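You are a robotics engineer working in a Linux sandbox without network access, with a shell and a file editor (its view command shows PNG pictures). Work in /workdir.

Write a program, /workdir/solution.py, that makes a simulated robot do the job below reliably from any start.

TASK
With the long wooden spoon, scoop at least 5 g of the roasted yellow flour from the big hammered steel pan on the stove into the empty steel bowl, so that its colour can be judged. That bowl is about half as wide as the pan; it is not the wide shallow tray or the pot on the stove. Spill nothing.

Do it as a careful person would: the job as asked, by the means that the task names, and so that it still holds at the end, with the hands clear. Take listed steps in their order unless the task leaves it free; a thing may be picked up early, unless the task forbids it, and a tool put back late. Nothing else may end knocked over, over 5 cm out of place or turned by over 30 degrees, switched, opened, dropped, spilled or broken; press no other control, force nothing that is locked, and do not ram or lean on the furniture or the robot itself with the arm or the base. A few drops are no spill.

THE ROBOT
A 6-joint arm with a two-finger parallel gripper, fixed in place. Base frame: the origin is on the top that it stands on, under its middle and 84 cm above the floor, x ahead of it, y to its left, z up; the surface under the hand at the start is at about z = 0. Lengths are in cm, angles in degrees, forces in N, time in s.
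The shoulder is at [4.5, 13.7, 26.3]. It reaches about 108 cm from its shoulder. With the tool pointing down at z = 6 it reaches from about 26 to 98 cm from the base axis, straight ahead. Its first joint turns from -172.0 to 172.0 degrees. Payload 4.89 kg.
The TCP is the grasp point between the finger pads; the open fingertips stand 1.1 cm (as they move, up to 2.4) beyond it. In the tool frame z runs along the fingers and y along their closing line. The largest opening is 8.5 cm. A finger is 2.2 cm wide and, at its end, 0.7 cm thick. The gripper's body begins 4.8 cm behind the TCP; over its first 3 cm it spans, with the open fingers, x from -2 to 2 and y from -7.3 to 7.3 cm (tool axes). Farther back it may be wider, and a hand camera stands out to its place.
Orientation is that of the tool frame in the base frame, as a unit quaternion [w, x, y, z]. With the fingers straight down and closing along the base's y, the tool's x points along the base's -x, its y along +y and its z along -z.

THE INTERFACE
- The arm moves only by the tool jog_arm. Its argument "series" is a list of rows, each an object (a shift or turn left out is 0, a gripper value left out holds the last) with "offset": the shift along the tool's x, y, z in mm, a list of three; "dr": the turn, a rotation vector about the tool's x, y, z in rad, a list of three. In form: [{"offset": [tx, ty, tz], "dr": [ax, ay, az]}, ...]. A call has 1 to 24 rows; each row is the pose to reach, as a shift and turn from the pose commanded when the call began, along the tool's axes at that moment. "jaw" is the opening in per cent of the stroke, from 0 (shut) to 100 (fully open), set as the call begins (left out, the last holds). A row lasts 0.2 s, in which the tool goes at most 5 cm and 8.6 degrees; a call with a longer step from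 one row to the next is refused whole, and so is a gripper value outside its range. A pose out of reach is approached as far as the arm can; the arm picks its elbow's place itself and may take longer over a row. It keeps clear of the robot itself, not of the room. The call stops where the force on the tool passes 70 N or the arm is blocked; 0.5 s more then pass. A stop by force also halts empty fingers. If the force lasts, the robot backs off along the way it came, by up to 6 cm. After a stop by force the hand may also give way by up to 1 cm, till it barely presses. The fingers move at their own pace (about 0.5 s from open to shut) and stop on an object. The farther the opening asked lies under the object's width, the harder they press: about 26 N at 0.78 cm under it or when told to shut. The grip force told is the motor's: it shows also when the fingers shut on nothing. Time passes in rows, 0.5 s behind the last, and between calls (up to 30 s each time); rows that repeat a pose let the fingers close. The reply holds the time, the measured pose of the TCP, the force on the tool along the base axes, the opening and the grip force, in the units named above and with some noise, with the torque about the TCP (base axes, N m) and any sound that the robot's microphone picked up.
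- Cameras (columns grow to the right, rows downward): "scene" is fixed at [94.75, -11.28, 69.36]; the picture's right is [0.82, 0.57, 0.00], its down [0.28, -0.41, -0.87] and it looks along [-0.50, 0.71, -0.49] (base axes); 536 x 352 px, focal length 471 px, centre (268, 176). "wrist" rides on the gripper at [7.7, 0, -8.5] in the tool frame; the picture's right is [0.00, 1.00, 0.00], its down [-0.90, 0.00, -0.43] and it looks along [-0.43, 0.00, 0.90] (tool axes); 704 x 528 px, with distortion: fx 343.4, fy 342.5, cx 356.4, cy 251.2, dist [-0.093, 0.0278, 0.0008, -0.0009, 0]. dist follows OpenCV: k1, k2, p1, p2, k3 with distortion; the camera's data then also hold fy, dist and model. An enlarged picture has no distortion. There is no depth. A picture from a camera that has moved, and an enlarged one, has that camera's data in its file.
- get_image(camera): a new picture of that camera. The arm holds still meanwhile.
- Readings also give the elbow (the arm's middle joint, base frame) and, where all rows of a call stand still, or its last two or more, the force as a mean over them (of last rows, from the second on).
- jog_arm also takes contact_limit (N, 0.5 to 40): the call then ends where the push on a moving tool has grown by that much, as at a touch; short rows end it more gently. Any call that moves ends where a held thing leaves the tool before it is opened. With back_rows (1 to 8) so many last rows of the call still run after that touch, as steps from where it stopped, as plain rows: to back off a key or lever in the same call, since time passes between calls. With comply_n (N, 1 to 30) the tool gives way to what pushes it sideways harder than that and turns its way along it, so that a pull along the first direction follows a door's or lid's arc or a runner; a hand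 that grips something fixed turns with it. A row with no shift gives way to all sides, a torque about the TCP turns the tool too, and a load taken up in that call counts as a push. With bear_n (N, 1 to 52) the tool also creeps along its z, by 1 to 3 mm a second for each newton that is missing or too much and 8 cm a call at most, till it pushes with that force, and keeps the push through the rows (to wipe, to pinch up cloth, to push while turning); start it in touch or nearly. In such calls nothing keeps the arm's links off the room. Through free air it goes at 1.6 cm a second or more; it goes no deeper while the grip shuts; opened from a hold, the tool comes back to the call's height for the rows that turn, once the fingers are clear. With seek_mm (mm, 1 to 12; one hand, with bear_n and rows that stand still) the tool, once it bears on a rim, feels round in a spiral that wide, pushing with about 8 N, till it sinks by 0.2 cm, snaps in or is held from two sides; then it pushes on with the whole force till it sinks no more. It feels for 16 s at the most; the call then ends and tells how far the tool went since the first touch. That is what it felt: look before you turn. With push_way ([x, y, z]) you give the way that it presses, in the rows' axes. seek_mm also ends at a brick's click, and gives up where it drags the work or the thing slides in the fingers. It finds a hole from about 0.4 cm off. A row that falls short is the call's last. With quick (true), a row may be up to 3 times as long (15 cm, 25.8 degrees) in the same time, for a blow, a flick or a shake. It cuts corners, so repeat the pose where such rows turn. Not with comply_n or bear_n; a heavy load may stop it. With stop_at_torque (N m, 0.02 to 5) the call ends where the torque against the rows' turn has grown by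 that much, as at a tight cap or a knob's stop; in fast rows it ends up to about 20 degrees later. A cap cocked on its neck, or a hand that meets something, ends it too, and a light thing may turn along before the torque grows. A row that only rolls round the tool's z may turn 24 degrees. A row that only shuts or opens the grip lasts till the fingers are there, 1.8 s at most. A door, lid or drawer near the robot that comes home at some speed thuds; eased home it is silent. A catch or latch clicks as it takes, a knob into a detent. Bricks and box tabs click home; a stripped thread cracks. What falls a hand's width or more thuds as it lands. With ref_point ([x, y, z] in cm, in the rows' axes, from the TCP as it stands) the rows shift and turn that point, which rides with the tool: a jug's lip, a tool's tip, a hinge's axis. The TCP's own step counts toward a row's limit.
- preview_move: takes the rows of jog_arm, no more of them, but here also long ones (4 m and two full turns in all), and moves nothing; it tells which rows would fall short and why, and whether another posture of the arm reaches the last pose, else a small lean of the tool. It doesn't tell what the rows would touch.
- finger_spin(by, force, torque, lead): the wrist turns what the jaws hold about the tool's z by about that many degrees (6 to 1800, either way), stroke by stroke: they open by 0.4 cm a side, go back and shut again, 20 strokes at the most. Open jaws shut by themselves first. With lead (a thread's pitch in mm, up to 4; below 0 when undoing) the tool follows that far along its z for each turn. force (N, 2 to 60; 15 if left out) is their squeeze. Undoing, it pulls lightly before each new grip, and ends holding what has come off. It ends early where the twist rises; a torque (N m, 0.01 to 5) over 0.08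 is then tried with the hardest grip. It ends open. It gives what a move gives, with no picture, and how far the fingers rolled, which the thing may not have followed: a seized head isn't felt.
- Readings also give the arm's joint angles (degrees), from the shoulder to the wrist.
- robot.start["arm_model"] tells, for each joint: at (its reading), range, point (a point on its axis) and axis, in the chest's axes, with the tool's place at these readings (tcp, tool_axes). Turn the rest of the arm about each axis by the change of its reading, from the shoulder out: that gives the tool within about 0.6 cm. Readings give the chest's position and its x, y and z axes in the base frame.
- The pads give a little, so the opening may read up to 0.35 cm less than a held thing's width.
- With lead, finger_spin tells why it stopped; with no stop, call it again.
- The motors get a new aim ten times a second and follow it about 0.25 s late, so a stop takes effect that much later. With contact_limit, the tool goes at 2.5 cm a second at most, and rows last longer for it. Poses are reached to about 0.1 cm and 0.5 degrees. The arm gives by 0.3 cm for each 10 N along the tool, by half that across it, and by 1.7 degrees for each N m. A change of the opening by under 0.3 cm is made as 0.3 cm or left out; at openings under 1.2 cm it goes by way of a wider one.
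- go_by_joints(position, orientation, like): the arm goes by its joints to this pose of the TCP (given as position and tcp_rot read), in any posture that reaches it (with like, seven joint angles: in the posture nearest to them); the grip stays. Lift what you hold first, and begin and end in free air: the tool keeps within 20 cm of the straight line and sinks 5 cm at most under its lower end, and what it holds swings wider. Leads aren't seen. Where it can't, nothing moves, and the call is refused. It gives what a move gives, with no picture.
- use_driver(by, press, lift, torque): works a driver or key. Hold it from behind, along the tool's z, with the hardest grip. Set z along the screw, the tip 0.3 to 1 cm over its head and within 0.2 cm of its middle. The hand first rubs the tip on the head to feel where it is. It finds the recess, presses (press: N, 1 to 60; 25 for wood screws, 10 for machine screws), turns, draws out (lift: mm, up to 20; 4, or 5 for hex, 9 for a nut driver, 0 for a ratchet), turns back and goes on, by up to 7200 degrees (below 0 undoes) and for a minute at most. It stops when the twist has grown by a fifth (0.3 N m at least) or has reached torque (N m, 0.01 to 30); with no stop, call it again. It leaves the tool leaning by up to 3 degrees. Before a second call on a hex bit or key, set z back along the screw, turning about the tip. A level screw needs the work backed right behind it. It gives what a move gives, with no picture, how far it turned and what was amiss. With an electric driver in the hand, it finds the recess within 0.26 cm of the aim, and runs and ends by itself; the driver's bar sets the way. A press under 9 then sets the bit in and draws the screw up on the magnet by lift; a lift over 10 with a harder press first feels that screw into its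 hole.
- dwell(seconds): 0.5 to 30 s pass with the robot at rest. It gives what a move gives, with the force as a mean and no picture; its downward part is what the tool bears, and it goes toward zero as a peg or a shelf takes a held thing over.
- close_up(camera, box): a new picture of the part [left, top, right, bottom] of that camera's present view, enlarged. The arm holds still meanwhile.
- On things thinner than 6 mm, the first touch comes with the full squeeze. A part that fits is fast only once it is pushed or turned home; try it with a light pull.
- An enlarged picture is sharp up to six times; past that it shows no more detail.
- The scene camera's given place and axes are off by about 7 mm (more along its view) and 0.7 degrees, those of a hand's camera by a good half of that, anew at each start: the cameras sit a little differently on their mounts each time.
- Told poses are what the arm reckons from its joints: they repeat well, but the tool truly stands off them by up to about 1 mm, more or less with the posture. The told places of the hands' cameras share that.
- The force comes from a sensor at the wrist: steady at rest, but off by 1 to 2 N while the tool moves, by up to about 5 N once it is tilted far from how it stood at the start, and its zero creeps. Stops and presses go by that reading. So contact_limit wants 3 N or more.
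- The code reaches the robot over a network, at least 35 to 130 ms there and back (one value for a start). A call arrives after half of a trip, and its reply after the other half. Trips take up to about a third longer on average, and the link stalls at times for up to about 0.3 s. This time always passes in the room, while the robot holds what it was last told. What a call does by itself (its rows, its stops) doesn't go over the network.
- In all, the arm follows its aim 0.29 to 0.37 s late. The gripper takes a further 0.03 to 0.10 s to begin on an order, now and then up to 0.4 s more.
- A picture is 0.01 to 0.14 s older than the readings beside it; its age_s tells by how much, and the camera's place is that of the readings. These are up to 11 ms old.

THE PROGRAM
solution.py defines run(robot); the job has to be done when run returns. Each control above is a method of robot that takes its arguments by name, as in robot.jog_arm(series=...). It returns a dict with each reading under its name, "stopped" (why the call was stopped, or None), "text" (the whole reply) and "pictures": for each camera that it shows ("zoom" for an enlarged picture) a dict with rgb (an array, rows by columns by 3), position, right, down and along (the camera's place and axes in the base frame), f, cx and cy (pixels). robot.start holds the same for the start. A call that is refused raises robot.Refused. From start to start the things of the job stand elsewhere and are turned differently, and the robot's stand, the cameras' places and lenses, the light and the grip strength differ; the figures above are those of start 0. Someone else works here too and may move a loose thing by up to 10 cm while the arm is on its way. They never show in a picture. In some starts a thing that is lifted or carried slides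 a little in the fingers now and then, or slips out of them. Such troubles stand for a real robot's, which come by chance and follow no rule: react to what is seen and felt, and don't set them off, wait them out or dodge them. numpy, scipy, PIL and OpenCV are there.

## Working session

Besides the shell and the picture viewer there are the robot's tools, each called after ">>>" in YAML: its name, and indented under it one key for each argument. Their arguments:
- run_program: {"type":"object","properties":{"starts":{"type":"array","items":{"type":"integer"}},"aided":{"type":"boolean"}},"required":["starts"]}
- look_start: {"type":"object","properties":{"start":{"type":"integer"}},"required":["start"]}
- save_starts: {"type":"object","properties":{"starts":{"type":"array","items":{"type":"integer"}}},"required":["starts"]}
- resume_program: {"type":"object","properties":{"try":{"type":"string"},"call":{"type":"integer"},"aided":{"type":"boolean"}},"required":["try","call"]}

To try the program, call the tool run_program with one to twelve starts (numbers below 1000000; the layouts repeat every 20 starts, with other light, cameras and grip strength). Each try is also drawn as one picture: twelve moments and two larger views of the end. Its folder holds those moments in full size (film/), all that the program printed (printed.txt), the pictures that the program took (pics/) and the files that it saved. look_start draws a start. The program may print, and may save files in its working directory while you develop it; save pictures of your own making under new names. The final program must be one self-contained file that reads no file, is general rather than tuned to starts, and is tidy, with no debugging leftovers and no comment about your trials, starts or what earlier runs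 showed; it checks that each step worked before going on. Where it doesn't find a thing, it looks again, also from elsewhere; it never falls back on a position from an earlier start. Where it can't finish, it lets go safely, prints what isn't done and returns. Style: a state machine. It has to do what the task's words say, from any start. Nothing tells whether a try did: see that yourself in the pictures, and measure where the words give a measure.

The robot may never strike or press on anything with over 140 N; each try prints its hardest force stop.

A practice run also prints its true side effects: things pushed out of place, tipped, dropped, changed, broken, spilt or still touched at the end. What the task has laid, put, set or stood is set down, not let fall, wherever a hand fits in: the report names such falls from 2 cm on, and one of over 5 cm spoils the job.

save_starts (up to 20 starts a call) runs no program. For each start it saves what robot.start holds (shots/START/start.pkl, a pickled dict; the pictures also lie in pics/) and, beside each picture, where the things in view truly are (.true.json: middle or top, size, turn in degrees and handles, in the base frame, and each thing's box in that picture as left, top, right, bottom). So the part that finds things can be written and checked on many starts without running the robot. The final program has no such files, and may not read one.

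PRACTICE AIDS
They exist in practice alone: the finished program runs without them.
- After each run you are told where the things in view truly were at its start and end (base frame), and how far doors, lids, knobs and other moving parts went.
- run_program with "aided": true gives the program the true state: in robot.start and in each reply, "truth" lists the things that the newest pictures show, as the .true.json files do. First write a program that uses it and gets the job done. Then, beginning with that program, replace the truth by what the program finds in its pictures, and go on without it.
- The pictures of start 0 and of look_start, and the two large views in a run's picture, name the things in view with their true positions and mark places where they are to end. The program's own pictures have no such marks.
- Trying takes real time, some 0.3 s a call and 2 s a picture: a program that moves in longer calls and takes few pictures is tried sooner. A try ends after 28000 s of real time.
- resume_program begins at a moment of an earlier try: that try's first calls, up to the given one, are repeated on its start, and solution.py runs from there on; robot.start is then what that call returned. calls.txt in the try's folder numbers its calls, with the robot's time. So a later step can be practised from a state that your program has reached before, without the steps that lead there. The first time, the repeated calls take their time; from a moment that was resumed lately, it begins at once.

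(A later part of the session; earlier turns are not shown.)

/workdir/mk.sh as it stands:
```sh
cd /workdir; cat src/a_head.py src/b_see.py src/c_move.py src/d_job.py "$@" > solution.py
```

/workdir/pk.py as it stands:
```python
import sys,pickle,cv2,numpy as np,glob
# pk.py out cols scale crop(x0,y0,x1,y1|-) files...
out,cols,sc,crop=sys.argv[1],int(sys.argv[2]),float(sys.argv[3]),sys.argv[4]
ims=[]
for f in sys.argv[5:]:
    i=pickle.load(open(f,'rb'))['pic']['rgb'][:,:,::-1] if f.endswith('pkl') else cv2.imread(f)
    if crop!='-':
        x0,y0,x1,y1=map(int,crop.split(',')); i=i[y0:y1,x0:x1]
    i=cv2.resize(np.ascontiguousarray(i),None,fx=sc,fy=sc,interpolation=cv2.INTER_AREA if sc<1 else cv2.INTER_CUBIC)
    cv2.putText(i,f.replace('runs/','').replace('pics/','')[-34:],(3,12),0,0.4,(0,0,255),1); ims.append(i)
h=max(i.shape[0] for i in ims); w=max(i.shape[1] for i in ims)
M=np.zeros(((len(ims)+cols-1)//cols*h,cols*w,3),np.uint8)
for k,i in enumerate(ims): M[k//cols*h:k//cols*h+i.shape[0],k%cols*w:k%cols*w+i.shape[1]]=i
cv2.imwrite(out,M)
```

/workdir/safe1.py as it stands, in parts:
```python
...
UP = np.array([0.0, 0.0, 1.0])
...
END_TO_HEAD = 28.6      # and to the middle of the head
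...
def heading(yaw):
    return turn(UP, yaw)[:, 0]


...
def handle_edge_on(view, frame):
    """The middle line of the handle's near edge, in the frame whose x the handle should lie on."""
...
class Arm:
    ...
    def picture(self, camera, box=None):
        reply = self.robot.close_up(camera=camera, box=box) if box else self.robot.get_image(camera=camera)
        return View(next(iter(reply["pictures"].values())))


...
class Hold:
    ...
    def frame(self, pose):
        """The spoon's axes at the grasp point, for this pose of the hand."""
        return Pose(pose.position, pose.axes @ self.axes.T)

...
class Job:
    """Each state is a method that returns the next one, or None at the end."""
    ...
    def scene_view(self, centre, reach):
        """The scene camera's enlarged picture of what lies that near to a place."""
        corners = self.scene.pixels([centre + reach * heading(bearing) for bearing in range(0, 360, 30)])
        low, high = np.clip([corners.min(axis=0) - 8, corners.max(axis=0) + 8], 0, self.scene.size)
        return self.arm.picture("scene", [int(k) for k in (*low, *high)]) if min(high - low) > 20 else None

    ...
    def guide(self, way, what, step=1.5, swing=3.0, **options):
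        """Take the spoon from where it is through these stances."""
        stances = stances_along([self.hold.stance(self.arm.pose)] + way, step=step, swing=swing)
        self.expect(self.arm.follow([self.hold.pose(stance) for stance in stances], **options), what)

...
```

>>> run_program:
  starts: [26,41,43,45,47,48,50,51]

```text
start 26: the program ran to its end; ended at 64 s after 47 calls; force stops 0; side effects: spilled 44 ml or g; wooden spoon is still touched; something was spilt; picture: runs/018_start26/film.png
truly, at the start (base frame, cm): wooden spoon middle [72.8, 48.3, 18.8], turned -26.0 degrees; hammered steel kadhai pan middle [65.0, 55.0, 16.1], turned 0.0 degrees; large steel bowl middle [35.0, 46.0, 3.0], turned 0.0 degrees
truly, at the end (base frame, cm): wooden spoon middle [44.1, 39.1, 12.8], turned -36.0 degrees; hammered steel kadhai pan middle [65.0, 55.0, 16.1], turned 0.0 degrees; large steel bowl middle [35.0, 46.0, 3.0], turned 0.0 degrees; pot tongs handle middle [64.1, 31.0, 1.3], turned to -6.0 degrees (shut -6.0, open 35.0); steel pot tongs middle [62.8, 28.6, 1.6], turned -119.0 degrees; steel almond bowl middle [41.5, 21.5, 2.0], turned 0.0 degrees; left brass burner middle [64.7, 54.2, 10.3], turned 0.0 degrees; black pan support middle [64.7, 54.2, 10.3], turned 36.0 degrees; steel cashew bowl middle [30.5, 22.0, 2.0], turned 0.0 degrees; left gas knob middle [81.7, 37.7, 4.9], turned to -0.0 degrees (shut 0.0, open 180.0); steel raisin bowl middle [19.5, 21.0, 2.0], turned 0.0 degrees; steel ghee bowl middle [85.3, 23.9, 2.4], turned 0.0 degrees; steel ghee spoon middle [87.0, 21.1, 3.5], turned -50.0 degrees; middle gas knob middle [92.6, 37.7, 4.9], turned to -0.0 degrees (shut 0.0, open 180.0)
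truly, parts that move: left gas knob turns from 0 (shut) to 180 (open) degrees: -0 at the start, -0 to -0 on the way, -0 at the end; pot tongs handle turns from -6 (shut) to 35 (open) degrees: -6 at the start, -6 to -6 on the way, -6 at the end; dial turns from 0 (shut) to 355 (open) degrees: 0 at the start, 0 to 0 on the way, 0 at the end; middle gas knob turns from 0 (shut) to 180 (open) degrees: -0 at the start, -0 to -0 on the way, -0 at the end; right gas knob turns from 0 (shut) to 180 (open) degrees: -0 at the start, -0 to -0 on the way, -0 at the end; lighter plunger slides from 0 (shut) to 14 (open) mm: -0 at the start, -0 to -0 on the way, -0 at the end
pitch

start 41: the program ran to its end; ended at 67 s after 47 calls; force stops 0; side effects: spilled 39 ml or g; wooden spoon is still touched; something was spilt; picture: runs/018_start41/film.png
truly, at the start (base frame, cm): wooden spoon middle [62.8, 48.3, 18.8], turned -26.0 degrees; hammered steel kadhai pan middle [55.0, 55.0, 16.1], turned 0.0 degrees; large steel bowl middle [25.0, 46.0, 3.0], turned 0.0 degrees; big steel spoon middle [-6.0, 44.3, 0.2], turned 12.0 degrees
truly, at the end (base frame, cm): wooden spoon middle [33.7, 39.2, 12.7], turned -36.0 degrees; hammered steel kadhai pan middle [55.0, 55.0, 16.1], turned 0.0 degrees; large steel bowl middle [25.0, 46.0, 3.0], turned 0.0 degrees; pot tongs handle middle [54.1, 31.0, 1.3], turned to -6.0 degrees (shut -6.0, open 35.0); steel pot tongs middle [52.8, 28.6, 1.6], turned -119.0 degrees; steel almond bowl middle [31.5, 21.5, 2.0], turned 0.0 degrees; left brass burner middle [54.7, 54.2, 10.3], turned 0.0 degrees; black pan support middle [54.7, 54.2, 10.3], turned 36.0 degrees; steel raisin bowl middle [9.5, 21.0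, 2.0], turned 0.0 degrees
truly, parts that move: left gas knob turns from 0 (shut) to 180 (open) degrees: -0 at the start, -0 to -0 on the way, -0 at the end; pot tongs handle turns from -6 (shut) to 35 (open) degrees: -6 at the start, -6 to -6 on the way, -6 at the end; dial turns from 0 (shut) to 355 (open) degrees: 0 at the start, 0 to 0 on the way, 0 at the end; middle gas knob turns from 0 (shut) to 180 (open) degrees: -0 at the start, -0 to -0 on the way, -0 at the end; right gas knob turns from 0 (shut) to 180 (open) degrees: -0 at the start, -0 to -0 on the way, -0 at the end; lighter plunger slides from 0 (shut) to 14 (open) mm: -0 at the start, -0 to -0 on the way, -0 at the end
pitch

start 43: the program ran to its end; ended at 60 s after 43 calls; force stops 0; side effects: spilled 8 ml or g; wooden spoon is still touched; something was spilt; picture: runs/018_start43/film.png
truly, at the start (base frame, cm): wooden spoon middle [67.8, 48.3, 18.8], turned -26.0 degrees; hammered steel kadhai pan middle [60.0, 55.0, 16.1], turned 0.0 degrees; large steel bowl middle [30.0, 46.0, 3.0], turned 0.0 degrees; left brass burner middle [59.7, 54.2, 10.3], turned 0.0 degrees; black pan support middle [59.7, 54.2, 10.3], turned 36.0 degrees; pot tongs handle middle [59.1, 31.0, 1.3], turned to -6.0 degrees (shut -6.0, open 35.0); steel pot tongs middle [57.8, 28.6, 1.6], turned -119.0 degrees; steel almond bowl middle [36.5, 21.5, 2.0], turned 0.0 degrees; steel cashew bowl middle [25.5, 22.0, 2.0], turned 0.0 degrees; left gas knob middle [76.7, 37.7, 4.9], turned to -0.0 degrees (shut 0.0, open 180.0)
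truly, at the end (base frame, cm): wooden spoon middle [39.4, 39.0, 12.6], turned -45.0 degrees; hammered steel kadhai pan middle [60.0, 55.0, 16.1], turned 0.0 degrees; large steel bowl middle [30.0, 46.0, 3.0], turned 0.0 degrees; pot tongs handle middle [59.1, 31.0, 1.3], turned to -6.0 degrees (shut -6.0, open 35.0); steel almond bowl middle [36.5, 21.5, 2.0], turned 0.0 degrees; steel pot tongs middle [57.8, 28.6, 1.6], turned -119.0 degrees; steel cashew bowl middle [25.5, 22.0, 2.0], turned 0.0 degrees; left brass burner middle [59.7, 54.2, 10.3], turned 0.0 degrees; black pan support middle [59.7, 54.2, 10.3], turned 36.0 degrees; left gas knob middle [76.7, 37.7, 4.9], turned to -0.0 degrees (shut 0.0, open 180.0); steel raisin bowl middle [14.5, 21.0, 2.0], turned 0.0 degrees; steel ghee bowl middle [80.3, 23.9, 2.4], turned 0.0 degrees; steel ghee spoon middle [82.0, 21.1, 3.5], turned -50.0 degrees
truly, parts that move: pot tongs handle turns from -6 (shut) to 35 (open) degrees: -6 at the start, -6 to -6 on the way, -6 at the end; left gas knob turns from 0 (shut) to 180 (open) degrees: -0 at the start, -0 to -0 on the way, -0 at the end; dial turns from 0 (shut) to 355 (open) degrees: 0 at the start, 0 to 0 on the way, 0 at the end; middle gas knob turns from 0 (shut) to 180 (open) degrees: -0 at the start, -0 to -0 on the way, -0 at the end; right gas knob turns from 0 (shut) to 180 (open) degrees: -0 at the start, -0 to -0 on the way, -0 at the end
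roll
10 None [  8.  47.  70.   9. -35.  75.]
15 None [  9.  47.  67.  -1. -38.  70.]
20 None [  9.  49.  61. -12. -40.  64.]
25 None [ 10.  50.  57. -21. -43.  60.]
30 None [ 11.  52.  51. -31. -46.  56.]

start 45: the program ran to its end; ended at 62 s after 42 calls; force stops 0; side effects: spilled 19 ml or g; wooden spoon is still touched; something was spilt; picture: runs/018_start45/film.png
truly, at the start (base frame, cm): wooden spoon middle [72.8, 48.3, 18.8], turned -26.0 degrees; hammered steel kadhai pan middle [65.0, 55.0, 16.1], turned 0.0 degrees; large steel bowl middle [35.0, 46.0, 3.0], turned 0.0 degrees; big steel spoon middle [4.0, 44.3, 0.2], turned 12.0 degrees
truly, at the end (base frame, cm): wooden spoon middle [44.0, 38.7, 12.7], turned -44.0 degrees; hammered steel kadhai pan middle [65.0, 55.0, 16.1], turned 0.0 degrees; large steel bowl middle [35.0, 46.0, 3.0], turned 0.0 degrees; steel almond bowl middle [41.5, 21.5, 2.0], turned 0.0 degrees; pot tongs handle middle [64.1, 31.0, 1.3], turned to -6.0 degrees (shut -6.0, open 35.0); steel pot tongs middle [62.8, 28.6, 1.6], turned -119.0 degrees; steel cashew bowl middle [30.5, 22.0, 2.0], turned 0.0 degrees; left brass burner middle [64.7, 54.2, 10.3], turned 0.0 degrees; black pan support middle [64.7, 54.2, 10.3], turned 36.0 degrees; left gas knob middle [81.7, 37.7, 4.9], turned to -0.0 degrees (shut 0.0, open 180.0)
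truly, parts that move: pot tongs handle turns from -6 (shut) to 35 (open) degrees: -6 at the start, -6 to -6 on the way, -6 at the end; dial turns from 0 (shut) to 355 (open) degrees: 0 at the start, 0 to 0 on the way, 0 at the end; left gas knob turns from 0 (shut) to 180 (open) degrees: -0 at the start, -0 to -0 on the way, -0 at the end; middle gas knob turns from 0 (shut) to 180 (open) degrees: -0 at the start, -0 to -0 on the way, -0 at the end; right gas knob turns from 0 (shut) to 180 (open) degrees: -0 at the start, -0 to -0 on the way, -0 at the end; lighter plunger slides from 0 (shut) to 14 (open) mm: -0 at the start, -0 to -0 on the way, -0 at the end
roll
10 None [  8.  54.  57.   3. -35.  75.]
15 None [  8.  55.  53.  -8. -37.  70.]
20 None [  9.  57.  46. -20. -39.  64.]
25 None [  9.  60.  39. -31. -42.  59.]
30 None [ 10.  62.  32. -41. -46.  55.]

start 47: the program ran to its end; ended at 64 s after 42 calls; force stops 0; side effects: spilled 37 ml or g; wooden spoon is still touched; something was spilt; picture: runs/018_start47/film.png
truly, at the start (base frame, cm): wooden spoon middle [72.8, 48.3, 18.8], turned -26.0 degrees; hammered steel kadhai pan middle [65.0, 55.0, 16.1], turned 0.0 degrees; large steel bowl middle [35.0, 46.0, 3.0], turned 0.0 degrees; steel almond bowl middle [41.5, 21.5, 2.0], turned 0.0 degrees; steel cashew bowl middle [30.5, 22.0, 2.0], turned 0.0 degrees; black pan support middle [64.7, 54.2, 10.3], turned 36.0 degrees; pot tongs handle middle [64.1, 31.0, 1.3], turned to -6.0 degrees (shut -6.0, open 35.0); steel pot tongs middle [62.8, 28.6, 1.6], turned -119.0 degrees
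truly, at the end (base frame, cm): wooden spoon middle [43.9, 38.3, 12.6], turned -40.0 degrees; hammered steel kadhai pan middle [65.0, 55.0, 16.1], turned 0.0 degrees; large steel bowl middle [35.0, 46.0, 3.0], turned 0.0 degrees; pot tongs handle middle [64.1, 31.0, 1.3], turned to -6.0 degrees (shut -6.0, open 35.0); steel pot tongs middle [62.8, 28.6, 1.6], turned -119.0 degrees; steel almond bowl middle [41.5, 21.5, 2.0], turned 0.0 degrees; left brass burner middle [64.7, 54.2, 10.3], turned 0.0 degrees; steel cashew bowl middle [30.5, 22.0, 2.0], turned 0.0 degrees; black pan support middle [64.7, 54.2, 10.3], turned 36.0 degrees; left gas knob middle [81.7, 37.7, 4.9], turned to -0.0 degrees (shut 0.0, open 180.0); steel raisin bowl middle [19.5, 21.0, 2.0], turned 0.0 degrees
truly, parts that move: pot tongs handle turns from -6 (shut) to 35 (open) degrees: -6 at the start, -6 to -6 on the way, -6 at the end; left gas knob turns from 0 (shut) to 180 (open) degrees: -0 at the start, -0 to -0 on the way, -0 at the end; dial turns from 0 (shut) to 355 (open) degrees: 0 at the start, 0 to 0 on the way, 0 at the end; middle gas knob turns from 0 (shut) to 180 (open) degrees: -0 at the start, -0 to -0 on the way, -0 at the end; right gas knob turns from 0 (shut) to 180 (open) degrees: -0 at the start, -0 to -0 on the way, -0 at the end; lighter plunger slides from 0 (shut) to 14 (open) mm: -0 at the start, -0 to -0 on the way, -0 at the end
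roll
10 None [  8.  54.  57.   3. -34.  75.]
15 None [  8.  55.  52.  -8. -37.  69.]
20 None [  9.  57.  45. -21. -39.  63.]
25 None [  9.  60.  39. -30. -42.  58.]
30 None [ 10.  63.  31. -42. -45.  55.]

start 48: the program ran to its end; ended at 65 s after 47 calls; force stops 0; side effects: spilled 42 ml or g; wooden spoon is still touched; something was spilt; picture: runs/018_start48/film.png
truly, at the start (base frame, cm): wooden spoon middle [72.8, 48.3, 18.8], turned -26.0 degrees; hammered steel kadhai pan middle [65.0, 55.0, 16.1], turned 0.0 degrees; large steel bowl middle [35.0, 46.0, 3.0], turned 0.0 degrees; steel cashew bowl middle [30.5, 22.0, 2.0], turned 0.0 degrees
truly, at the end (base frame, cm): wooden spoon middle [43.6, 38.2, 12.5], turned -41.0 degrees; hammered steel kadhai pan middle [65.0, 55.0, 16.1], turned 0.0 degrees; large steel bowl middle [35.0, 46.0, 3.0], turned 0.0 degrees; steel almond bowl middle [41.5, 21.5, 2.0], turned 0.0 degrees; pot tongs handle middle [64.1, 31.0, 1.3], turned to -6.0 degrees (shut -6.0, open 35.0); steel pot tongs middle [62.8, 28.6, 1.6], turned -119.0 degrees; steel cashew bowl middle [30.5, 22.0, 2.0], turned 0.0 degrees; left brass burner middle [64.7, 54.2, 10.3], turned 0.0 degrees; black pan support middle [64.7, 54.2, 10.3], turned 36.0 degrees; left gas knob middle [81.7, 37.7, 4.9], turned to -0.0 degrees (shut 0.0, open 180.0); steel raisin bowl middle [19.5, 21.0, 2.0], turned 0.0 degrees
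truly, parts that move: left gas knob turns from 0 (shut) to 180 (open) degrees: -0 at the start, -0 to -0 on the way, -0 at the end; pot tongs handle turns from -6 (shut) to 35 (open) degrees: -6 at the start, -6 to -6 on the way, -6 at the end; dial turns from 0 (shut) to 355 (open) degrees: 0 at the start, 0 to 0 on the way, 0 at the end; middle gas knob turns from 0 (shut) to 180 (open) degrees: -0 at the start, -0 to -0 on the way, -0 at the end; right gas knob turns from 0 (shut) to 180 (open) degrees: -0 at the start, -0 to -0 on the way, -0 at the end; lighter plunger slides from 0 (shut) to 14 (open) mm: -0 at the start, -0 to -0 on the way, -0 at the end
pitch

start 50: the program ran to its end; ended at 65 s after 43 calls; force stops 0; side effects: spilled 39 ml or g; wooden spoon is still touched; something was spilt; picture: runs/018_start50/film.png
truly, at the start (base frame, cm): wooden spoon middle [72.8, 48.3, 18.8], turned -26.0 degrees; hammered steel kadhai pan middle [65.0, 55.0, 16.1], turned 0.0 degrees; large steel bowl middle [35.0, 46.0, 3.0], turned 0.0 degrees; steel almond bowl middle [41.5, 21.5, 2.0], turned 0.0 degrees; pot tongs handle middle [64.1, 31.0, 1.3], turned to -6.0 degrees (shut -6.0, open 35.0); steel pot tongs middle [62.8, 28.6, 1.6], turned -119.0 degrees
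truly, at the end (base frame, cm): wooden spoon middle [43.6, 38.7, 12.5], turned -41.0 degrees; hammered steel kadhai pan middle [65.0, 55.0, 16.1], turned 0.0 degrees; large steel bowl middle [35.0, 46.0, 3.0], turned 0.0 degrees; pot tongs handle middle [64.1, 31.0, 1.3], turned to -6.0 degrees (shut -6.0, open 35.0); steel almond bowl middle [41.5, 21.5, 2.0], turned 0.0 degrees; steel pot tongs middle [62.8, 28.6, 1.6], turned -119.0 degrees; left brass burner middle [64.7, 54.2, 10.3], turned 0.0 degrees; black pan support middle [64.7, 54.2, 10.3], turned 36.0 degrees; left gas knob middle [81.7, 37.7, 4.9], turned to -0.0 degrees (shut 0.0, open 180.0); steel raisin bowl middle [19.5, 21.0, 2.0], turned 0.0 degrees; steel ghee bowl middle [85.3, 23.9, 2.4], turned 0.0 degrees; steel ghee spoon middle [87.0, 21.1, 3.5], turned -50.0 degrees
truly, parts that move: pot tongs handle turns from -6 (shut) to 35 (open) degrees: -6 at the start, -6 to -6 on the way, -6 at the end; left gas knob turns from 0 (shut) to 180 (open) degrees: -0 at the start, -0 to -0 on the way, -0 at the end; dial turns from 0 (shut) to 355 (open) degrees: 0 at the start, 0 to 0 on the way, 0 at the end; middle gas knob turns from 0 (shut) to 180 (open) degrees: -0 at the start, -0 to -0 on the way, -0 at the end; right gas knob turns from 0 (shut) to 180 (open) degrees: -0 at the start, -0 to -0 on the way, -0 at the end; lighter plunger slides from 0 (shut) to 14 (open) mm: -0 at the start, -0 to -0 on the way, -0 at the end
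roll
10 None [  8.  54.  58.   3. -35.  76.]
15 None [  8.  55.  52.  -8. -37.  70.]
20 None [  9.  57.  46. -20. -39.  63.]
25 None [  9.  60.  38. -31. -42.  58.]
30 None [ 10.  62.  32. -40. -45.  56.]

start 51: the program ran to its end; ended at 65 s after 48 calls; force stops 0; side effects: spilled 41 ml or g; wooden spoon is still touched; something was spilt; picture: runs/018_start51/film.png
truly, at the start (base frame, cm): wooden spoon middle [72.8, 48.3, 18.8], turned -26.0 degrees; hammered steel kadhai pan middle [65.0, 55.0, 16.1], turned 0.0 degrees; large steel bowl middle [35.0, 46.0, 3.0], turned 0.0 degrees; dial middle [32.0, 77.0, 4.8], turned to 0.0 degrees (shut 0.0, open 355.0); black pan support middle [64.7, 54.2, 10.3], turned 36.0 degrees; kitchen timer middle [32.0, 77.0, 1.7], turned -12.0 degrees
truly, at the end (base frame, cm): wooden spoon middle [43.7, 38.6, 12.8], turned -41.0 degrees; hammered steel kadhai pan middle [65.0, 55.0, 16.1], turned 0.0 degrees; large steel bowl middle [35.0, 46.0, 3.0], turned 0.0 degrees; pot tongs handle middle [64.1, 31.0, 1.3], turned to -6.0 degrees (shut -6.0, open 35.0); steel pot tongs middle [62.8, 28.6, 1.6], turned -119.0 degrees; steel almond bowl middle [41.5, 21.5, 2.0], turned 0.0 degrees; left brass burner middle [64.7, 54.2, 10.3], turned 0.0 degrees; black pan support middle [64.7, 54.2, 10.3], turned 36.0 degrees; steel cashew bowl middle [30.5, 22.0, 2.0], turned 0.0 degrees; left gas knob middle [81.7, 37.7, 4.9], turned to -0.0 degrees (shut 0.0, open 180.0)
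truly, parts that move: dial turns from 0 (shut) to 355 (open) degrees: 0 at the start, 0 to 0 on the way, 0 at the end; pot tongs handle turns from -6 (shut) to 35 (open) degrees: -6 at the start, -6 to -6 on the way, -6 at the end; left gas knob turns from 0 (shut) to 180 (open) degrees: -0 at the start, -0 to -0 on the way, -0 at the end; middle gas knob turns from 0 (shut) to 180 (open) degrees: -0 at the start, -0 to -0 on the way, -0 at the end; right gas knob turns from 0 (shut) to 180 (open) degrees: -0 at the start, -0 to -0 on the way, -0 at the end
pitch
```

```bash
cd /workdir && python3 pk.py v/m18.png 6 0.37 - $(for s in 26 41 48 43 45 47 50; do ls runs/018_start$s/pics/*zoom.png | sed -n 2,7p; done); python3 -c "
import cv2;print(cv2.imread('/workdir/v/m18.png').shape)"
```

```text
(910, 1188, 3)
```

View /workdir/v/m18.png

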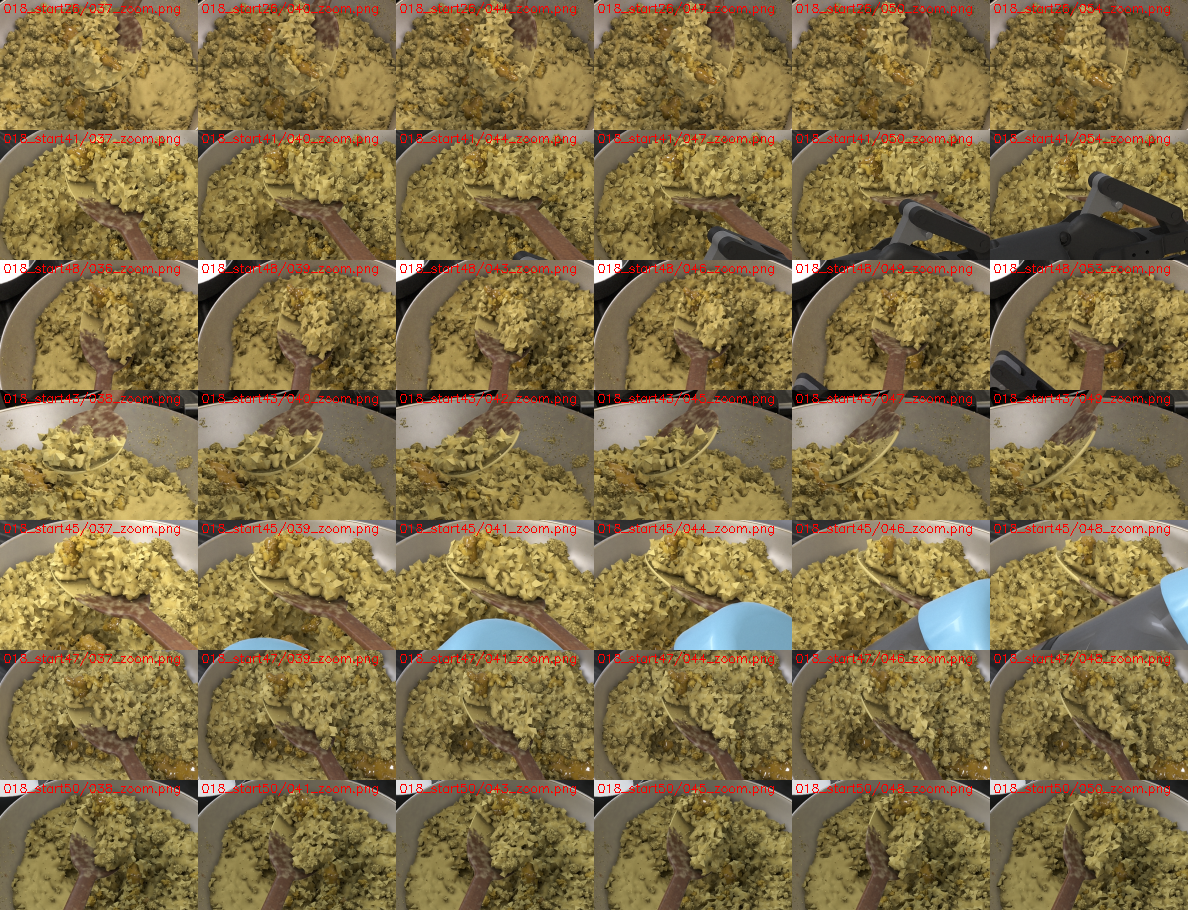

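```bash
cd /workdir && ls runs/018_start43/film runs/018_start43/pics | tr '\n' ' '; tail -22 runs/018_start43/calls.txt | tr '\n' ';'; python3 pk.py v/m43.png 3 0.75 - $(ls runs/018_start43/film/* | sed -n 7,10p) $(ls runs/018_start43/pics/*zoom.png | sed -n '2p;8p')
```

```text
runs/018_start43/film: 00_0s.png 01_0s.png 02_6s.png 03_13s.png 04_19s.png 05_25s.png 06_36s.png 07_44s.png 08_50s.png 09_55s.png 10_60s.png 11_60s.png  runs/018_start43/pics: 000_scene.json 000_scene.png 000_wrist.json 000_wrist.png 001_scene.json 001_scene.png 004_wrist.json 004_wrist.png 007_wrist.json 007_wrist.png 009_wrist.json 009_wrist.png 012_wrist.json 012_wrist.png 014_wrist.json 014_wrist.png 015_zoom.json 015_zoom.png 018_wrist.json 018_wrist.png 020_wrist.json 020_wrist.png 022_wrist.json 022_wrist.png 028_wrist.json 028_wrist.png 033_wrist.json 033_wrist.png 037_wrist.json 037_wrist.png 038_zoom.json 038_zoom.png 040_zoom.json 040_zoom.png 042_zoom.json 042_zoom.png 045_zoom.json 045_zoom.png 047_zoom.json 047_zoom.png 049_zoom.json 049_zoom.png 22 30.3 s jog_arm;23 30.3 s get_image;24 34.7 s jog_arm;25 36.2 s jog_arm;26 38.0 s jog_arm;27 38.0 s get_image;28 39.6 s jog_arm;29 44.2 s jog_arm;30 44.2 s get_image;31 44.3 s close_up;32 46.4 s jog_arm;33 46.5 s close_up;34 48.0 s jog_arm;35 48.1 s close_up;36 49.8 s jog_arm;37 49.9 s close_up;38 51.4 s jog_arm;39 51.5 s close_up;40 53.2 s jog_arm;41 53.2 s close_up;42 55.0 s jog_arm;43 60.1 s jog_arm;
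```

View /workdir/v/m43.png

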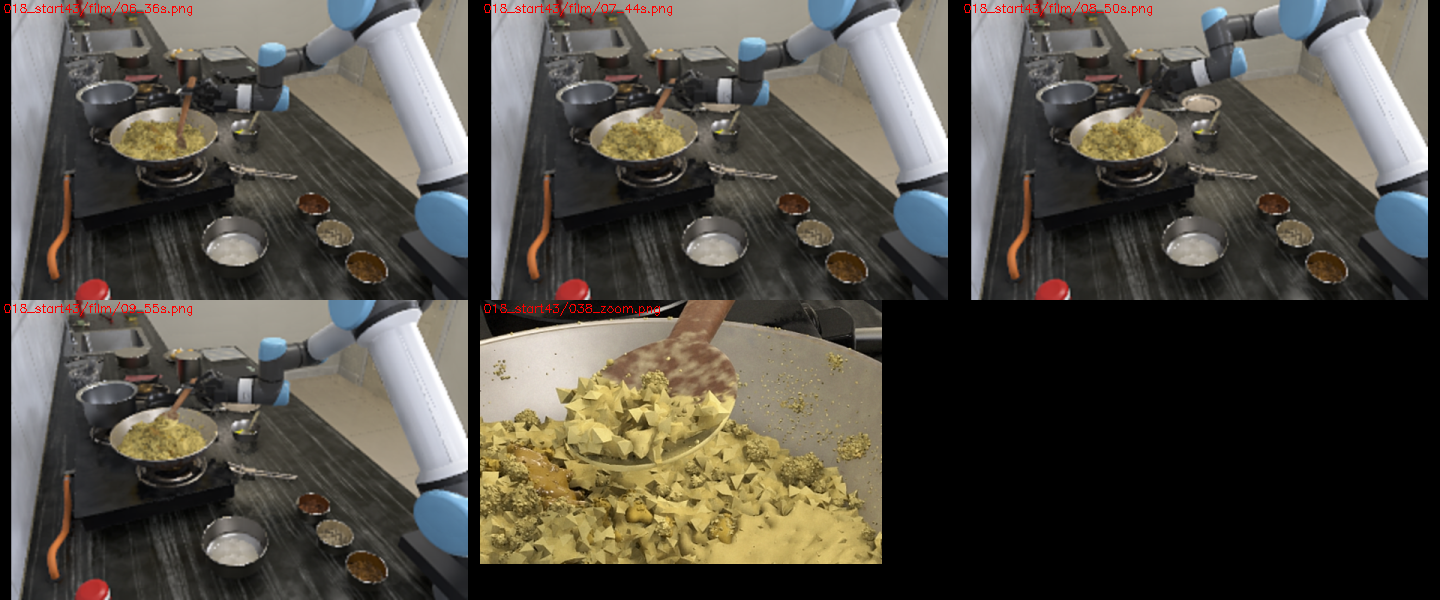

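```bash
cd /workdir && cat > ex12.py <<'E'

def aim(self):
    base=self.trail[-1]._replace(pitch=0); base=base._replace(head=base.head+4*UP)
    self.guide([base],'x')
    see=lambda:self.scene_view(self.bowl.centre+3*UP,12)
    h0=self.hold.to_head; out=[]
    def note():
        bar=handle_edge_on(self.arm.picture("wrist"), self.hold.frame(self.arm.pose))
        out.append('%.2f'%(END_TO_HEAD-bar[1][0]-h0) if bar else '-'); see()
    note()
    v=heading(base.yaw+90)*2.5
    for k in range(7):
        self.guide([base._replace(head=base.head+v+3*UP),base._replace(head=base.head-v+3*UP),base]*2,'x',step=1.4); note()
    print('%.2f'%h0,*out)
Job.aim=aim
E
bash mk.sh ex12.py
```

```text
(no output)
```

>>> run_program:
  starts: [22,24,42,43,44,45,50,1]

```text
start 22: the program ran to its end; ended at 84 s after 54 calls; force stops 0; side effects: spilled 46 ml or g; wooden spoon is still touched; something was spilt; picture: runs/019_start22/film.png
truly, at the start (base frame, cm): wooden spoon middle [72.8, 48.3, 18.8], turned -26.0 degrees; hammered steel kadhai pan middle [65.0, 55.0, 16.1], turned 0.0 degrees; large steel bowl middle [35.0, 46.0, 3.0], turned 0.0 degrees
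truly, at the end (base frame, cm): wooden spoon middle [44.5, 39.0, 14.1], turned -37.0 degrees; hammered steel kadhai pan middle [65.0, 55.0, 16.1], turned 0.0 degrees; large steel bowl middle [35.0, 46.0, 3.0], turned 0.0 degrees; pot tongs handle middle [64.1, 31.0, 1.3], turned to -6.0 degrees (shut -6.0, open 35.0); steel pot tongs middle [62.8, 28.6, 1.6], turned -119.0 degrees; steel almond bowl middle [41.5, 21.5, 2.0], turned 0.0 degrees; left brass burner middle [64.7, 54.2, 10.3], turned 0.0 degrees; black pan support middle [64.7, 54.2, 10.3], turned 36.0 degrees; steel cashew bowl middle [30.5, 22.0, 2.0], turned 0.0 degrees; left gas knob middle [81.7, 37.7, 4.9], turned to -0.0 degrees (shut 0.0, open 180.0)
truly, parts that move: pot tongs handle turns from -6 (shut) to 35 (open) degrees: -6 at the start, -6 to -6 on the way, -6 at the end; dial turns from 0 (shut) to 355 (open) degrees: 0 at the start, 0 to 0 on the way, 0 at the end; left gas knob turns from 0 (shut) to 180 (open) degrees: -0 at the start, -0 to -0 on the way, -0 at the end; middle gas knob turns from 0 (shut) to 180 (open) degrees: -0 at the start, -0 to -0 on the way, -0 at the end; right gas knob turns from 0 (shut) to 180 (open) degrees: -0 at the start, -0 to -0 on the way, -0 at the end; lighter plunger slides from 0 (shut) to 14 (open) mm: -0 at the start, -0 to -0 on the way, -0 at the end
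20.67 -0.06 -0.06 -0.07 -0.29 -0.31 -0.30 -0.31 -0.29

start 24: the program ran to its end; ended at 84 s after 55 calls; force stops 0; side effects: spilled 44 ml or g; wooden spoon is still touched; something was spilt; picture: runs/019_start24/film.png
truly, at the start (base frame, cm): wooden spoon middle [67.8, 48.3, 18.8], turned -26.0 degrees; hammered steel kadhai pan middle [60.0, 55.0, 16.1], turned 0.0 degrees; large steel bowl middle [30.0, 46.0, 3.0], turned 0.0 degrees; dial middle [27.0, 77.0, 4.8], turned to 0.0 degrees (shut 0.0, open 355.0); kitchen timer middle [27.0, 77.0, 1.7], turned -12.0 degrees; wide steel mixing tray middle [1.0, 74.0, 2.0], turned 0.0 degrees
truly, at the end (base frame, cm): wooden spoon middle [38.9, 38.3, 14.2], turned -44.0 degrees; hammered steel kadhai pan middle [60.0, 55.0, 16.1], turned 0.0 degrees; large steel bowl middle [30.0, 46.0, 3.0], turned 0.0 degrees; steel almond bowl middle [36.5, 21.5, 2.0], turned 0.0 degrees; pot tongs handle middle [59.1, 31.0, 1.3], turned to -6.0 degrees (shut -6.0, open 35.0); steel pot tongs middle [57.8, 28.6, 1.6], turned -119.0 degrees; steel cashew bowl middle [25.5, 22.0, 2.0], turned 0.0 degrees; left brass burner middle [59.7, 54.2, 10.3], turned 0.0 degrees; black pan support middle [59.7, 54.2, 10.3], turned 36.0 degrees; left gas knob middle [76.7, 37.7, 4.9], turned to -0.0 degrees (shut 0.0, open 180.0); middle gas knob middle [87.6, 37.7, 4.9], turned to -0.0 degrees (shut 0.0, open 180.0)
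truly, parts that move: dial turns from 0 (shut) to 355 (open) degrees: 0 at the start, 0 to 0 on the way, 0 at the end; left gas knob turns from 0 (shut) to 180 (open) degrees: -0 at the start, -0 to -0 on the way, -0 at the end; middle gas knob turns from 0 (shut) to 180 (open) degrees: -0 at the start, -0 to -0 on the way, -0 at the end; pot tongs handle turns from -6 (shut) to 35 (open) degrees: -6 at the start, -6 to -6 on the way, -6 at the end; right gas knob turns from 0 (shut) to 180 (open) degrees: -0 at the start, -0 to -0 on the way, -0 at the end
20.56 -0.39 -0.41 -0.39 -0.41 -0.80 -0.81 -0.83 -0.84

start 42: the program ran to its end; ended at 89 s after 55 calls; force stops 0; side effects: spilled 41 ml or g; wooden spoon is still touched; something was spilt; picture: runs/019_start42/film.png
truly, at the start (base frame, cm): wooden spoon middle [72.8, 48.3, 18.8], turned -26.0 degrees; hammered steel kadhai pan middle [65.0, 55.0, 16.1], turned 0.0 degrees; large steel bowl middle [35.0, 46.0, 3.0], turned 0.0 degrees; big steel spoon middle [4.0, 44.3, 0.2], turned 12.0 degrees; steel sugar bowl middle [1.0, 25.0, 3.1], turned 0.0 degrees; steel raisin bowl middle [19.5, 21.0, 2.0], turned 0.0 degrees; wide steel mixing tray middle [6.0, 74.0, 2.0], turned 0.0 degrees
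truly, at the end (base frame, cm): wooden spoon middle [46.5, 37.5, 14.2], turned -38.0 degrees; hammered steel kadhai pan middle [65.0, 55.0, 16.1], turned 0.0 degrees; large steel bowl middle [35.0, 46.0, 3.0], turned 0.0 degrees; pot tongs handle middle [64.1, 31.0, 1.3], turned to -6.0 degrees (shut -6.0, open 35.0); steel pot tongs middle [62.8, 28.6, 1.6], turned -119.0 degrees; left brass burner middle [64.7, 54.2, 10.3], turned 0.0 degrees; black pan support middle [64.7, 54.2, 10.3], turned 36.0 degrees; left gas knob middle [81.7, 37.7, 4.9], turned to -0.0 degrees (shut 0.0, open 180.0); steel ghee bowl middle [85.3, 23.9, 2.4], turned 0.0 degrees; middle gas knob middle [92.6, 37.7, 4.9], turned to -0.0 degrees (shut 0.0, open 180.0)
truly, parts that move: left gas knob turns from 0 (shut) to 180 (open) degrees: -0 at the start, -0 to -0 on the way, -0 at the end; pot tongs handle turns from -6 (shut) to 35 (open) degrees: -6 at the start, -6 to -6 on the way, -6 at the end; dial turns from 0 (shut) to 355 (open) degrees: 0 at the start, 0 to 0 on the way, 0 at the end; middle gas knob turns from 0 (shut) to 180 (open) degrees: -0 at the start, -0 to -0 on the way, -0 at the end; right gas knob turns from 0 (shut) to 180 (open) degrees: -0 at the start, -0 to -0 on the way, -0 at the end
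20.63 -0.59 -0.59 -0.80 -0.80 -1.02 -1.27 -1.27 -1.28

start 43: the program ran to its end; ended at 84 s after 55 calls; force stops 0; side effects: spilled 47 ml or g; wooden spoon is still touched; something was spilt; picture: runs/019_start43/film.png
truly, at the start (base frame, cm): wooden spoon middle [67.8, 48.3, 18.8], turned -26.0 degrees; hammered steel kadhai pan middle [60.0, 55.0, 16.1], turned 0.0 degrees; large steel bowl middle [30.0, 46.0, 3.0], turned 0.0 degrees; left brass burner middle [59.7, 54.2, 10.3], turned 0.0 degrees; black pan support middle [59.7, 54.2, 10.3], turned 36.0 degrees; pot tongs handle middle [59.1, 31.0, 1.3], turned to -6.0 degrees (shut -6.0, open 35.0); steel pot tongs middle [57.8, 28.6, 1.6], turned -119.0 degrees; steel almond bowl middle [36.5, 21.5, 2.0], turned 0.0 degrees; steel cashew bowl middle [25.5, 22.0, 2.0], turned 0.0 degrees; left gas knob middle [76.7, 37.7, 4.9], turned to -0.0 degrees (shut 0.0, open 180.0)
truly, at the end (base frame, cm): wooden spoon middle [39.8, 37.7, 14.3], turned -41.0 degrees; hammered steel kadhai pan middle [60.0, 55.0, 16.1], turned 0.0 degrees; large steel bowl middle [30.0, 46.0, 3.0], turned 0.0 degrees; pot tongs handle middle [59.1, 31.0, 1.3], turned to -6.0 degrees (shut -6.0, open 35.0); steel pot tongs middle [57.8, 28.6, 1.6], turned -119.0 degrees; steel almond bowl middle [36.5, 21.5, 2.0], turned 0.0 degrees; steel cashew bowl middle [25.5, 22.0, 2.0], turned 0.0 degrees; left brass burner middle [59.7, 54.2, 10.3], turned 0.0 degrees; black pan support middle [59.7, 54.2, 10.3], turned 36.0 degrees; left gas knob middle [76.7, 37.7, 4.9], turned to -0.0 degrees (shut 0.0, open 180.0); steel raisin bowl middle [14.5, 21.0, 2.0], turned 0.0 degrees; steel ghee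 bowl middle [80.3, 23.9, 2.4], turned 0.0 degrees; steel ghee spoon middle [82.0, 21.1, 3.5], turned -50.0 degrees
truly, parts that move: pot tongs handle turns from -6 (shut) to 35 (open) degrees: -6 at the start, -6 to -6 on the way, -6 at the end; left gas knob turns from 0 (shut) to 180 (open) degrees: -0 at the start, -0 to -0 on the way, -0 at the end; dial turns from 0 (shut) to 355 (open) degrees: 0 at the start, 0 to 0 on the way, 0 at the end; middle gas knob turns from 0 (shut) to 180 (open) degrees: -0 at the start, -0 to -0 on the way, -0 at the end; right gas knob turns from 0 (shut) to 180 (open) degrees: -0 at the start, -0 to -0 on the way, -0 at the end
20.63 -0.01 -0.62 -0.60 -0.92 -0.94 -0.91 -0.91 -0.91

start 44: the program ran to its end; ended at 84 s after 55 calls; force stops 0; side effects: spilled 34 ml or g; wooden spoon is still touched; something was spilt; picture: runs/019_start44/film.png
truly, at the start (base frame, cm): wooden spoon middle [67.8, 48.3, 18.8], turned -26.0 degrees; hammered steel kadhai pan middle [60.0, 55.0, 16.1], turned 0.0 degrees; large steel bowl middle [30.0, 46.0, 3.0], turned 0.0 degrees; pot tongs handle middle [59.1, 31.0, 1.3], turned to -6.0 degrees (shut -6.0, open 35.0); steel pot tongs middle [57.8, 28.6, 1.6], turned -119.0 degrees; black pan support middle [59.7, 54.2, 10.3], turned 36.0 degrees; left gas knob middle [76.7, 37.7, 4.9], turned to -0.0 degrees (shut 0.0, open 180.0); steel almond bowl middle [36.5, 21.5, 2.0], turned 0.0 degrees; steel ghee spoon middle [82.0, 21.1, 3.5], turned -50.0 degrees; steel ghee bowl middle [80.3, 23.9, 2.4], turned 0.0 degrees
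truly, at the end (base frame, cm): wooden spoon middle [41.4, 39.3, 14.2], turned -43.0 degrees; hammered steel kadhai pan middle [60.0, 55.0, 16.1], turned 0.0 degrees; large steel bowl middle [30.0, 46.0, 3.0], turned 0.0 degrees; pot tongs handle middle [59.1, 31.0, 1.3], turned to -6.0 degrees (shut -6.0, open 35.0); steel pot tongs middle [57.8, 28.6, 1.6], turned -119.0 degrees; steel almond bowl middle [36.5, 21.5, 2.0], turned 0.0 degrees; left brass burner middle [59.7, 54.2, 10.3], turned 0.0 degrees; black pan support middle [59.7, 54.2, 10.3], turned 36.0 degrees; steel cashew bowl middle [25.5, 22.0, 2.0], turned 0.0 degrees; steel raisin bowl middle [14.5, 21.0, 2.0], turned 0.0 degrees; steel ghee bowl middle [80.3, 23.9, 2.4], turned 0.0 degrees; steel ghee spoon middle [82.0, 21.1, 3.5], turned -50.0 degrees; middle gas knob middle [87.6, 37.7, 4.9], turned to -0.0 degrees (shut 0.0, open 180.0)
truly, parts that move: pot tongs handle turns from -6 (shut) to 35 (open) degrees: -6 at the start, -6 to -6 on the way, -6 at the end; left gas knob turns from 0 (shut) to 180 (open) degrees: -0 at the start, -0 to -0 on the way, -0 at the end; middle gas knob turns from 0 (shut) to 180 (open) degrees: -0 at the start, -0 to -0 on the way, -0 at the end; dial turns from 0 (shut) to 355 (open) degrees: 0 at the start, 0 to 0 on the way, 0 at the end; right gas knob turns from 0 (shut) to 180 (open) degrees: -0 at the start, -0 to -0 on the way, -0 at the end; lighter plunger slides from 0 (shut) to 14 (open) mm: -0 at the start, -0 to -0 on the way, -0 at the end
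20.30 0.07 0.08 -0.20 -0.42 -0.63 -0.64 -0.83 -0.84

start 45: the program ran to its end; ended at 88 s after 54 calls; force stops 0; side effects: spilled 43 ml or g; wooden spoon is still touched; something was spilt; picture: runs/019_start45/film.png
truly, at the start (base frame, cm): wooden spoon middle [72.8, 48.3, 18.8], turned -26.0 degrees; hammered steel kadhai pan middle [65.0, 55.0, 16.1], turned 0.0 degrees; large steel bowl middle [35.0, 46.0, 3.0], turned 0.0 degrees; big steel spoon middle [4.0, 44.3, 0.2], turned 12.0 degrees
truly, at the end (base frame, cm): wooden spoon middle [44.2, 37.7, 14.2], turned -42.0 degrees; hammered steel kadhai pan middle [65.0, 55.0, 16.1], turned 0.0 degrees; large steel bowl middle [35.0, 46.0, 3.0], turned 0.0 degrees; steel almond bowl middle [41.5, 21.5, 2.0], turned 0.0 degrees; pot tongs handle middle [64.1, 31.0, 1.3], turned to -6.0 degrees (shut -6.0, open 35.0); steel pot tongs middle [62.8, 28.6, 1.6], turned -119.0 degrees; steel cashew bowl middle [30.5, 22.0, 2.0], turned 0.0 degrees; left brass burner middle [64.7, 54.2, 10.3], turned 0.0 degrees; black pan support middle [64.7, 54.2, 10.3], turned 36.0 degrees
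truly, parts that move: pot tongs handle turns from -6 (shut) to 35 (open) degrees: -6 at the start, -6 to -6 on the way, -6 at the end; left gas knob turns from 0 (shut) to 180 (open) degrees: -0 at the start, -0 to -0 on the way, -0 at the end; dial turns from 0 (shut) to 355 (open) degrees: 0 at the start, 0 to 0 on the way, 0 at the end; middle gas knob turns from 0 (shut) to 180 (open) degrees: -0 at the start, -0 to -0 on the way, -0 at the end; right gas knob turns from 0 (shut) to 180 (open) degrees: -0 at the start, -0 to -0 on the way, -0 at the end; lighter plunger slides from 0 (shut) to 14 (open) mm: -0 at the start, -0 to -0 on the way, -0 at the end
20.56 -0.03 -0.03 -0.03 -0.21 -0.22 -0.50 -1.03 -1.00

start 50: the program ran to its end; ended at 87 s after 55 calls; force stops 0; side effects: spilled 43 ml or g; wooden spoon is still touched; something was spilt; picture: runs/019_start50/film.png
truly, at the start (base frame, cm): wooden spoon middle [72.8, 48.3, 18.8], turned -26.0 degrees; hammered steel kadhai pan middle [65.0, 55.0, 16.1], turned 0.0 degrees; large steel bowl middle [35.0, 46.0, 3.0], turned 0.0 degrees; steel almond bowl middle [41.5, 21.5, 2.0], turned 0.0 degrees; pot tongs handle middle [64.1, 31.0, 1.3], turned to -6.0 degrees (shut -6.0, open 35.0); steel pot tongs middle [62.8, 28.6, 1.6], turned -119.0 degrees
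truly, at the end (base frame, cm): wooden spoon middle [44.7, 37.4, 14.2], turned -41.0 degrees; hammered steel kadhai pan middle [65.0, 55.0, 16.1], turned 0.0 degrees; large steel bowl middle [35.0, 46.0, 3.0], turned 0.0 degrees; pot tongs handle middle [64.1, 31.0, 1.3], turned to -6.0 degrees (shut -6.0, open 35.0); steel almond bowl middle [41.5, 21.5, 2.0], turned 0.0 degrees; steel pot tongs middle [62.8, 28.6, 1.6], turned -119.0 degrees; left brass burner middle [64.7, 54.2, 10.3], turned 0.0 degrees; black pan support middle [64.7, 54.2, 10.3], turned 36.0 degrees; left gas knob middle [81.7, 37.7, 4.9], turned to -0.0 degrees (shut 0.0, open 180.0); steel raisin bowl middle [19.5, 21.0, 2.0], turned 0.0 degrees; steel ghee bowl middle [85.3, 23.9, 2.4], turned 0.0 degrees; steel ghee spoon middle [87.0, 21.1, 3.5], turned -50.0 degrees
truly, parts that move: pot tongs handle turns from -6 (shut) to 35 (open) degrees: -6 at the start, -6 to -6 on the way, -6 at the end; dial turns from 0 (shut) to 355 (open) degrees: 0 at the start, 0 to 0 on the way, 0 at the end; left gas knob turns from 0 (shut) to 180 (open) degrees: -0 at the start, -0 to -0 on the way, -0 at the end; middle gas knob turns from 0 (shut) to 180 (open) degrees: -0 at the start, -0 to -0 on the way, -0 at the end; right gas knob turns from 0 (shut) to 180 (open) degrees: -0 at the start, -0 to -0 on the way, -0 at the end; lighter plunger slides from 0 (shut) to 14 (open) mm: -0 at the start, -0 to -0 on the way, -0 at the end
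20.45 -0.32 -0.56 -0.54 -0.54 -1.04 -1.06 -1.04 -1.06

start 1: the program ran to its end; ended at 87 s after 55 calls; force stops 0; side effects: spilled 36 ml or g; wooden spoon is still touched; something was spilt; picture: runs/019_start1/film.png
truly, at the start (base frame, cm): wooden spoon middle [62.8, 48.3, 18.8], turned -26.0 degrees; hammered steel kadhai pan middle [55.0, 55.0, 16.1], turned 0.0 degrees; large steel bowl middle [25.0, 46.0, 3.0], turned 0.0 degrees; black pan support middle [54.7, 54.2, 10.3], turned 36.0 degrees; pot tongs handle middle [54.1, 31.0, 1.3], turned to -6.0 degrees (shut -6.0, open 35.0); steel pot tongs middle [52.8, 28.6, 1.6], turned -119.0 degrees; left gas knob middle [71.7, 37.7, 4.9], turned to -0.0 degrees (shut 0.0, open 180.0); steel ghee spoon middle [77.0, 21.1, 3.5], turned -50.0 degrees; steel ghee bowl middle [75.3, 23.9, 2.4], turned 0.0 degrees; middle gas knob middle [82.6, 37.7, 4.9], turned to -0.0 degrees (shut 0.0, open 180.0); steel almond bowl middle [31.5, 21.5, 2.0], turned 0.0 degrees
truly, at the end (base frame, cm): wooden spoon middle [34.4, 36.7, 14.3], turned -37.0 degrees; hammered steel kadhai pan middle [55.0, 55.0, 16.1], turned 0.0 degrees; large steel bowl middle [25.0, 46.0, 3.0], turned 0.0 degrees; pot tongs handle middle [54.1, 31.0, 1.3], turned to -6.0 degrees (shut -6.0, open 35.0); steel pot tongs middle [52.8, 28.6, 1.6], turned -119.0 degrees; steel almond bowl middle [31.5, 21.5, 2.0], turned 0.0 degrees; steel cashew bowl middle [20.5, 22.0, 2.0], turned 0.0 degrees; left brass burner middle [54.7, 54.2, 10.3], turned 0.0 degrees; black pan support middle [54.7, 54.2, 10.3], turned 36.0 degrees; steel raisin bowl middle [9.5, 21.0, 2.0], turned 0.0 degrees; steel ghee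 bowl middle [75.3, 23.9, 2.4], turned 0.0 degrees; steel ghee spoon middle [77.0, 21.1, 3.5], turned -50.0 degrees; middle gas knob middle [82.6, 37.7, 4.9], turned to -0.0 degrees (shut 0.0, open 180.0)
truly, parts that move: pot tongs handle turns from -6 (shut) to 35 (open) degrees: -6 at the start, -6 to -6 on the way, -6 at the end; left gas knob turns from 0 (shut) to 180 (open) degrees: -0 at the start, -0 to -0 on the way, -0 at the end; middle gas knob turns from 0 (shut) to 180 (open) degrees: -0 at the start, -0 to -0 on the way, -0 at the end; dial turns from 0 (shut) to 355 (open) degrees: 0 at the start, 0 to 0 on the way, 0 at the end; right gas knob turns from 0 (shut) to 180 (open) degrees: -0 at the start, -0 to -0 on the way, -0 at the end; lighter plunger slides from 0 (shut) to 14 (open) mm: -0 at the start, -0 to -0 on the way, -0 at the end
20.64 -0.29 -0.26 -0.29 -0.77 -0.94 -0.95 -0.93 -0.93
```

```bash
cd /workdir && python3 pk.py v/m19.png 4 0.6 - $(for s in 22 24 42 43 44 45 50 1; do ls runs/019_start$s/pics/*zoom.png | sed -n '2p;$p'; done); python3 -c "
import cv2;print(cv2.imread('/workdir/v/m19.png').shape)"
```

```text
(844, 1288, 3)
```

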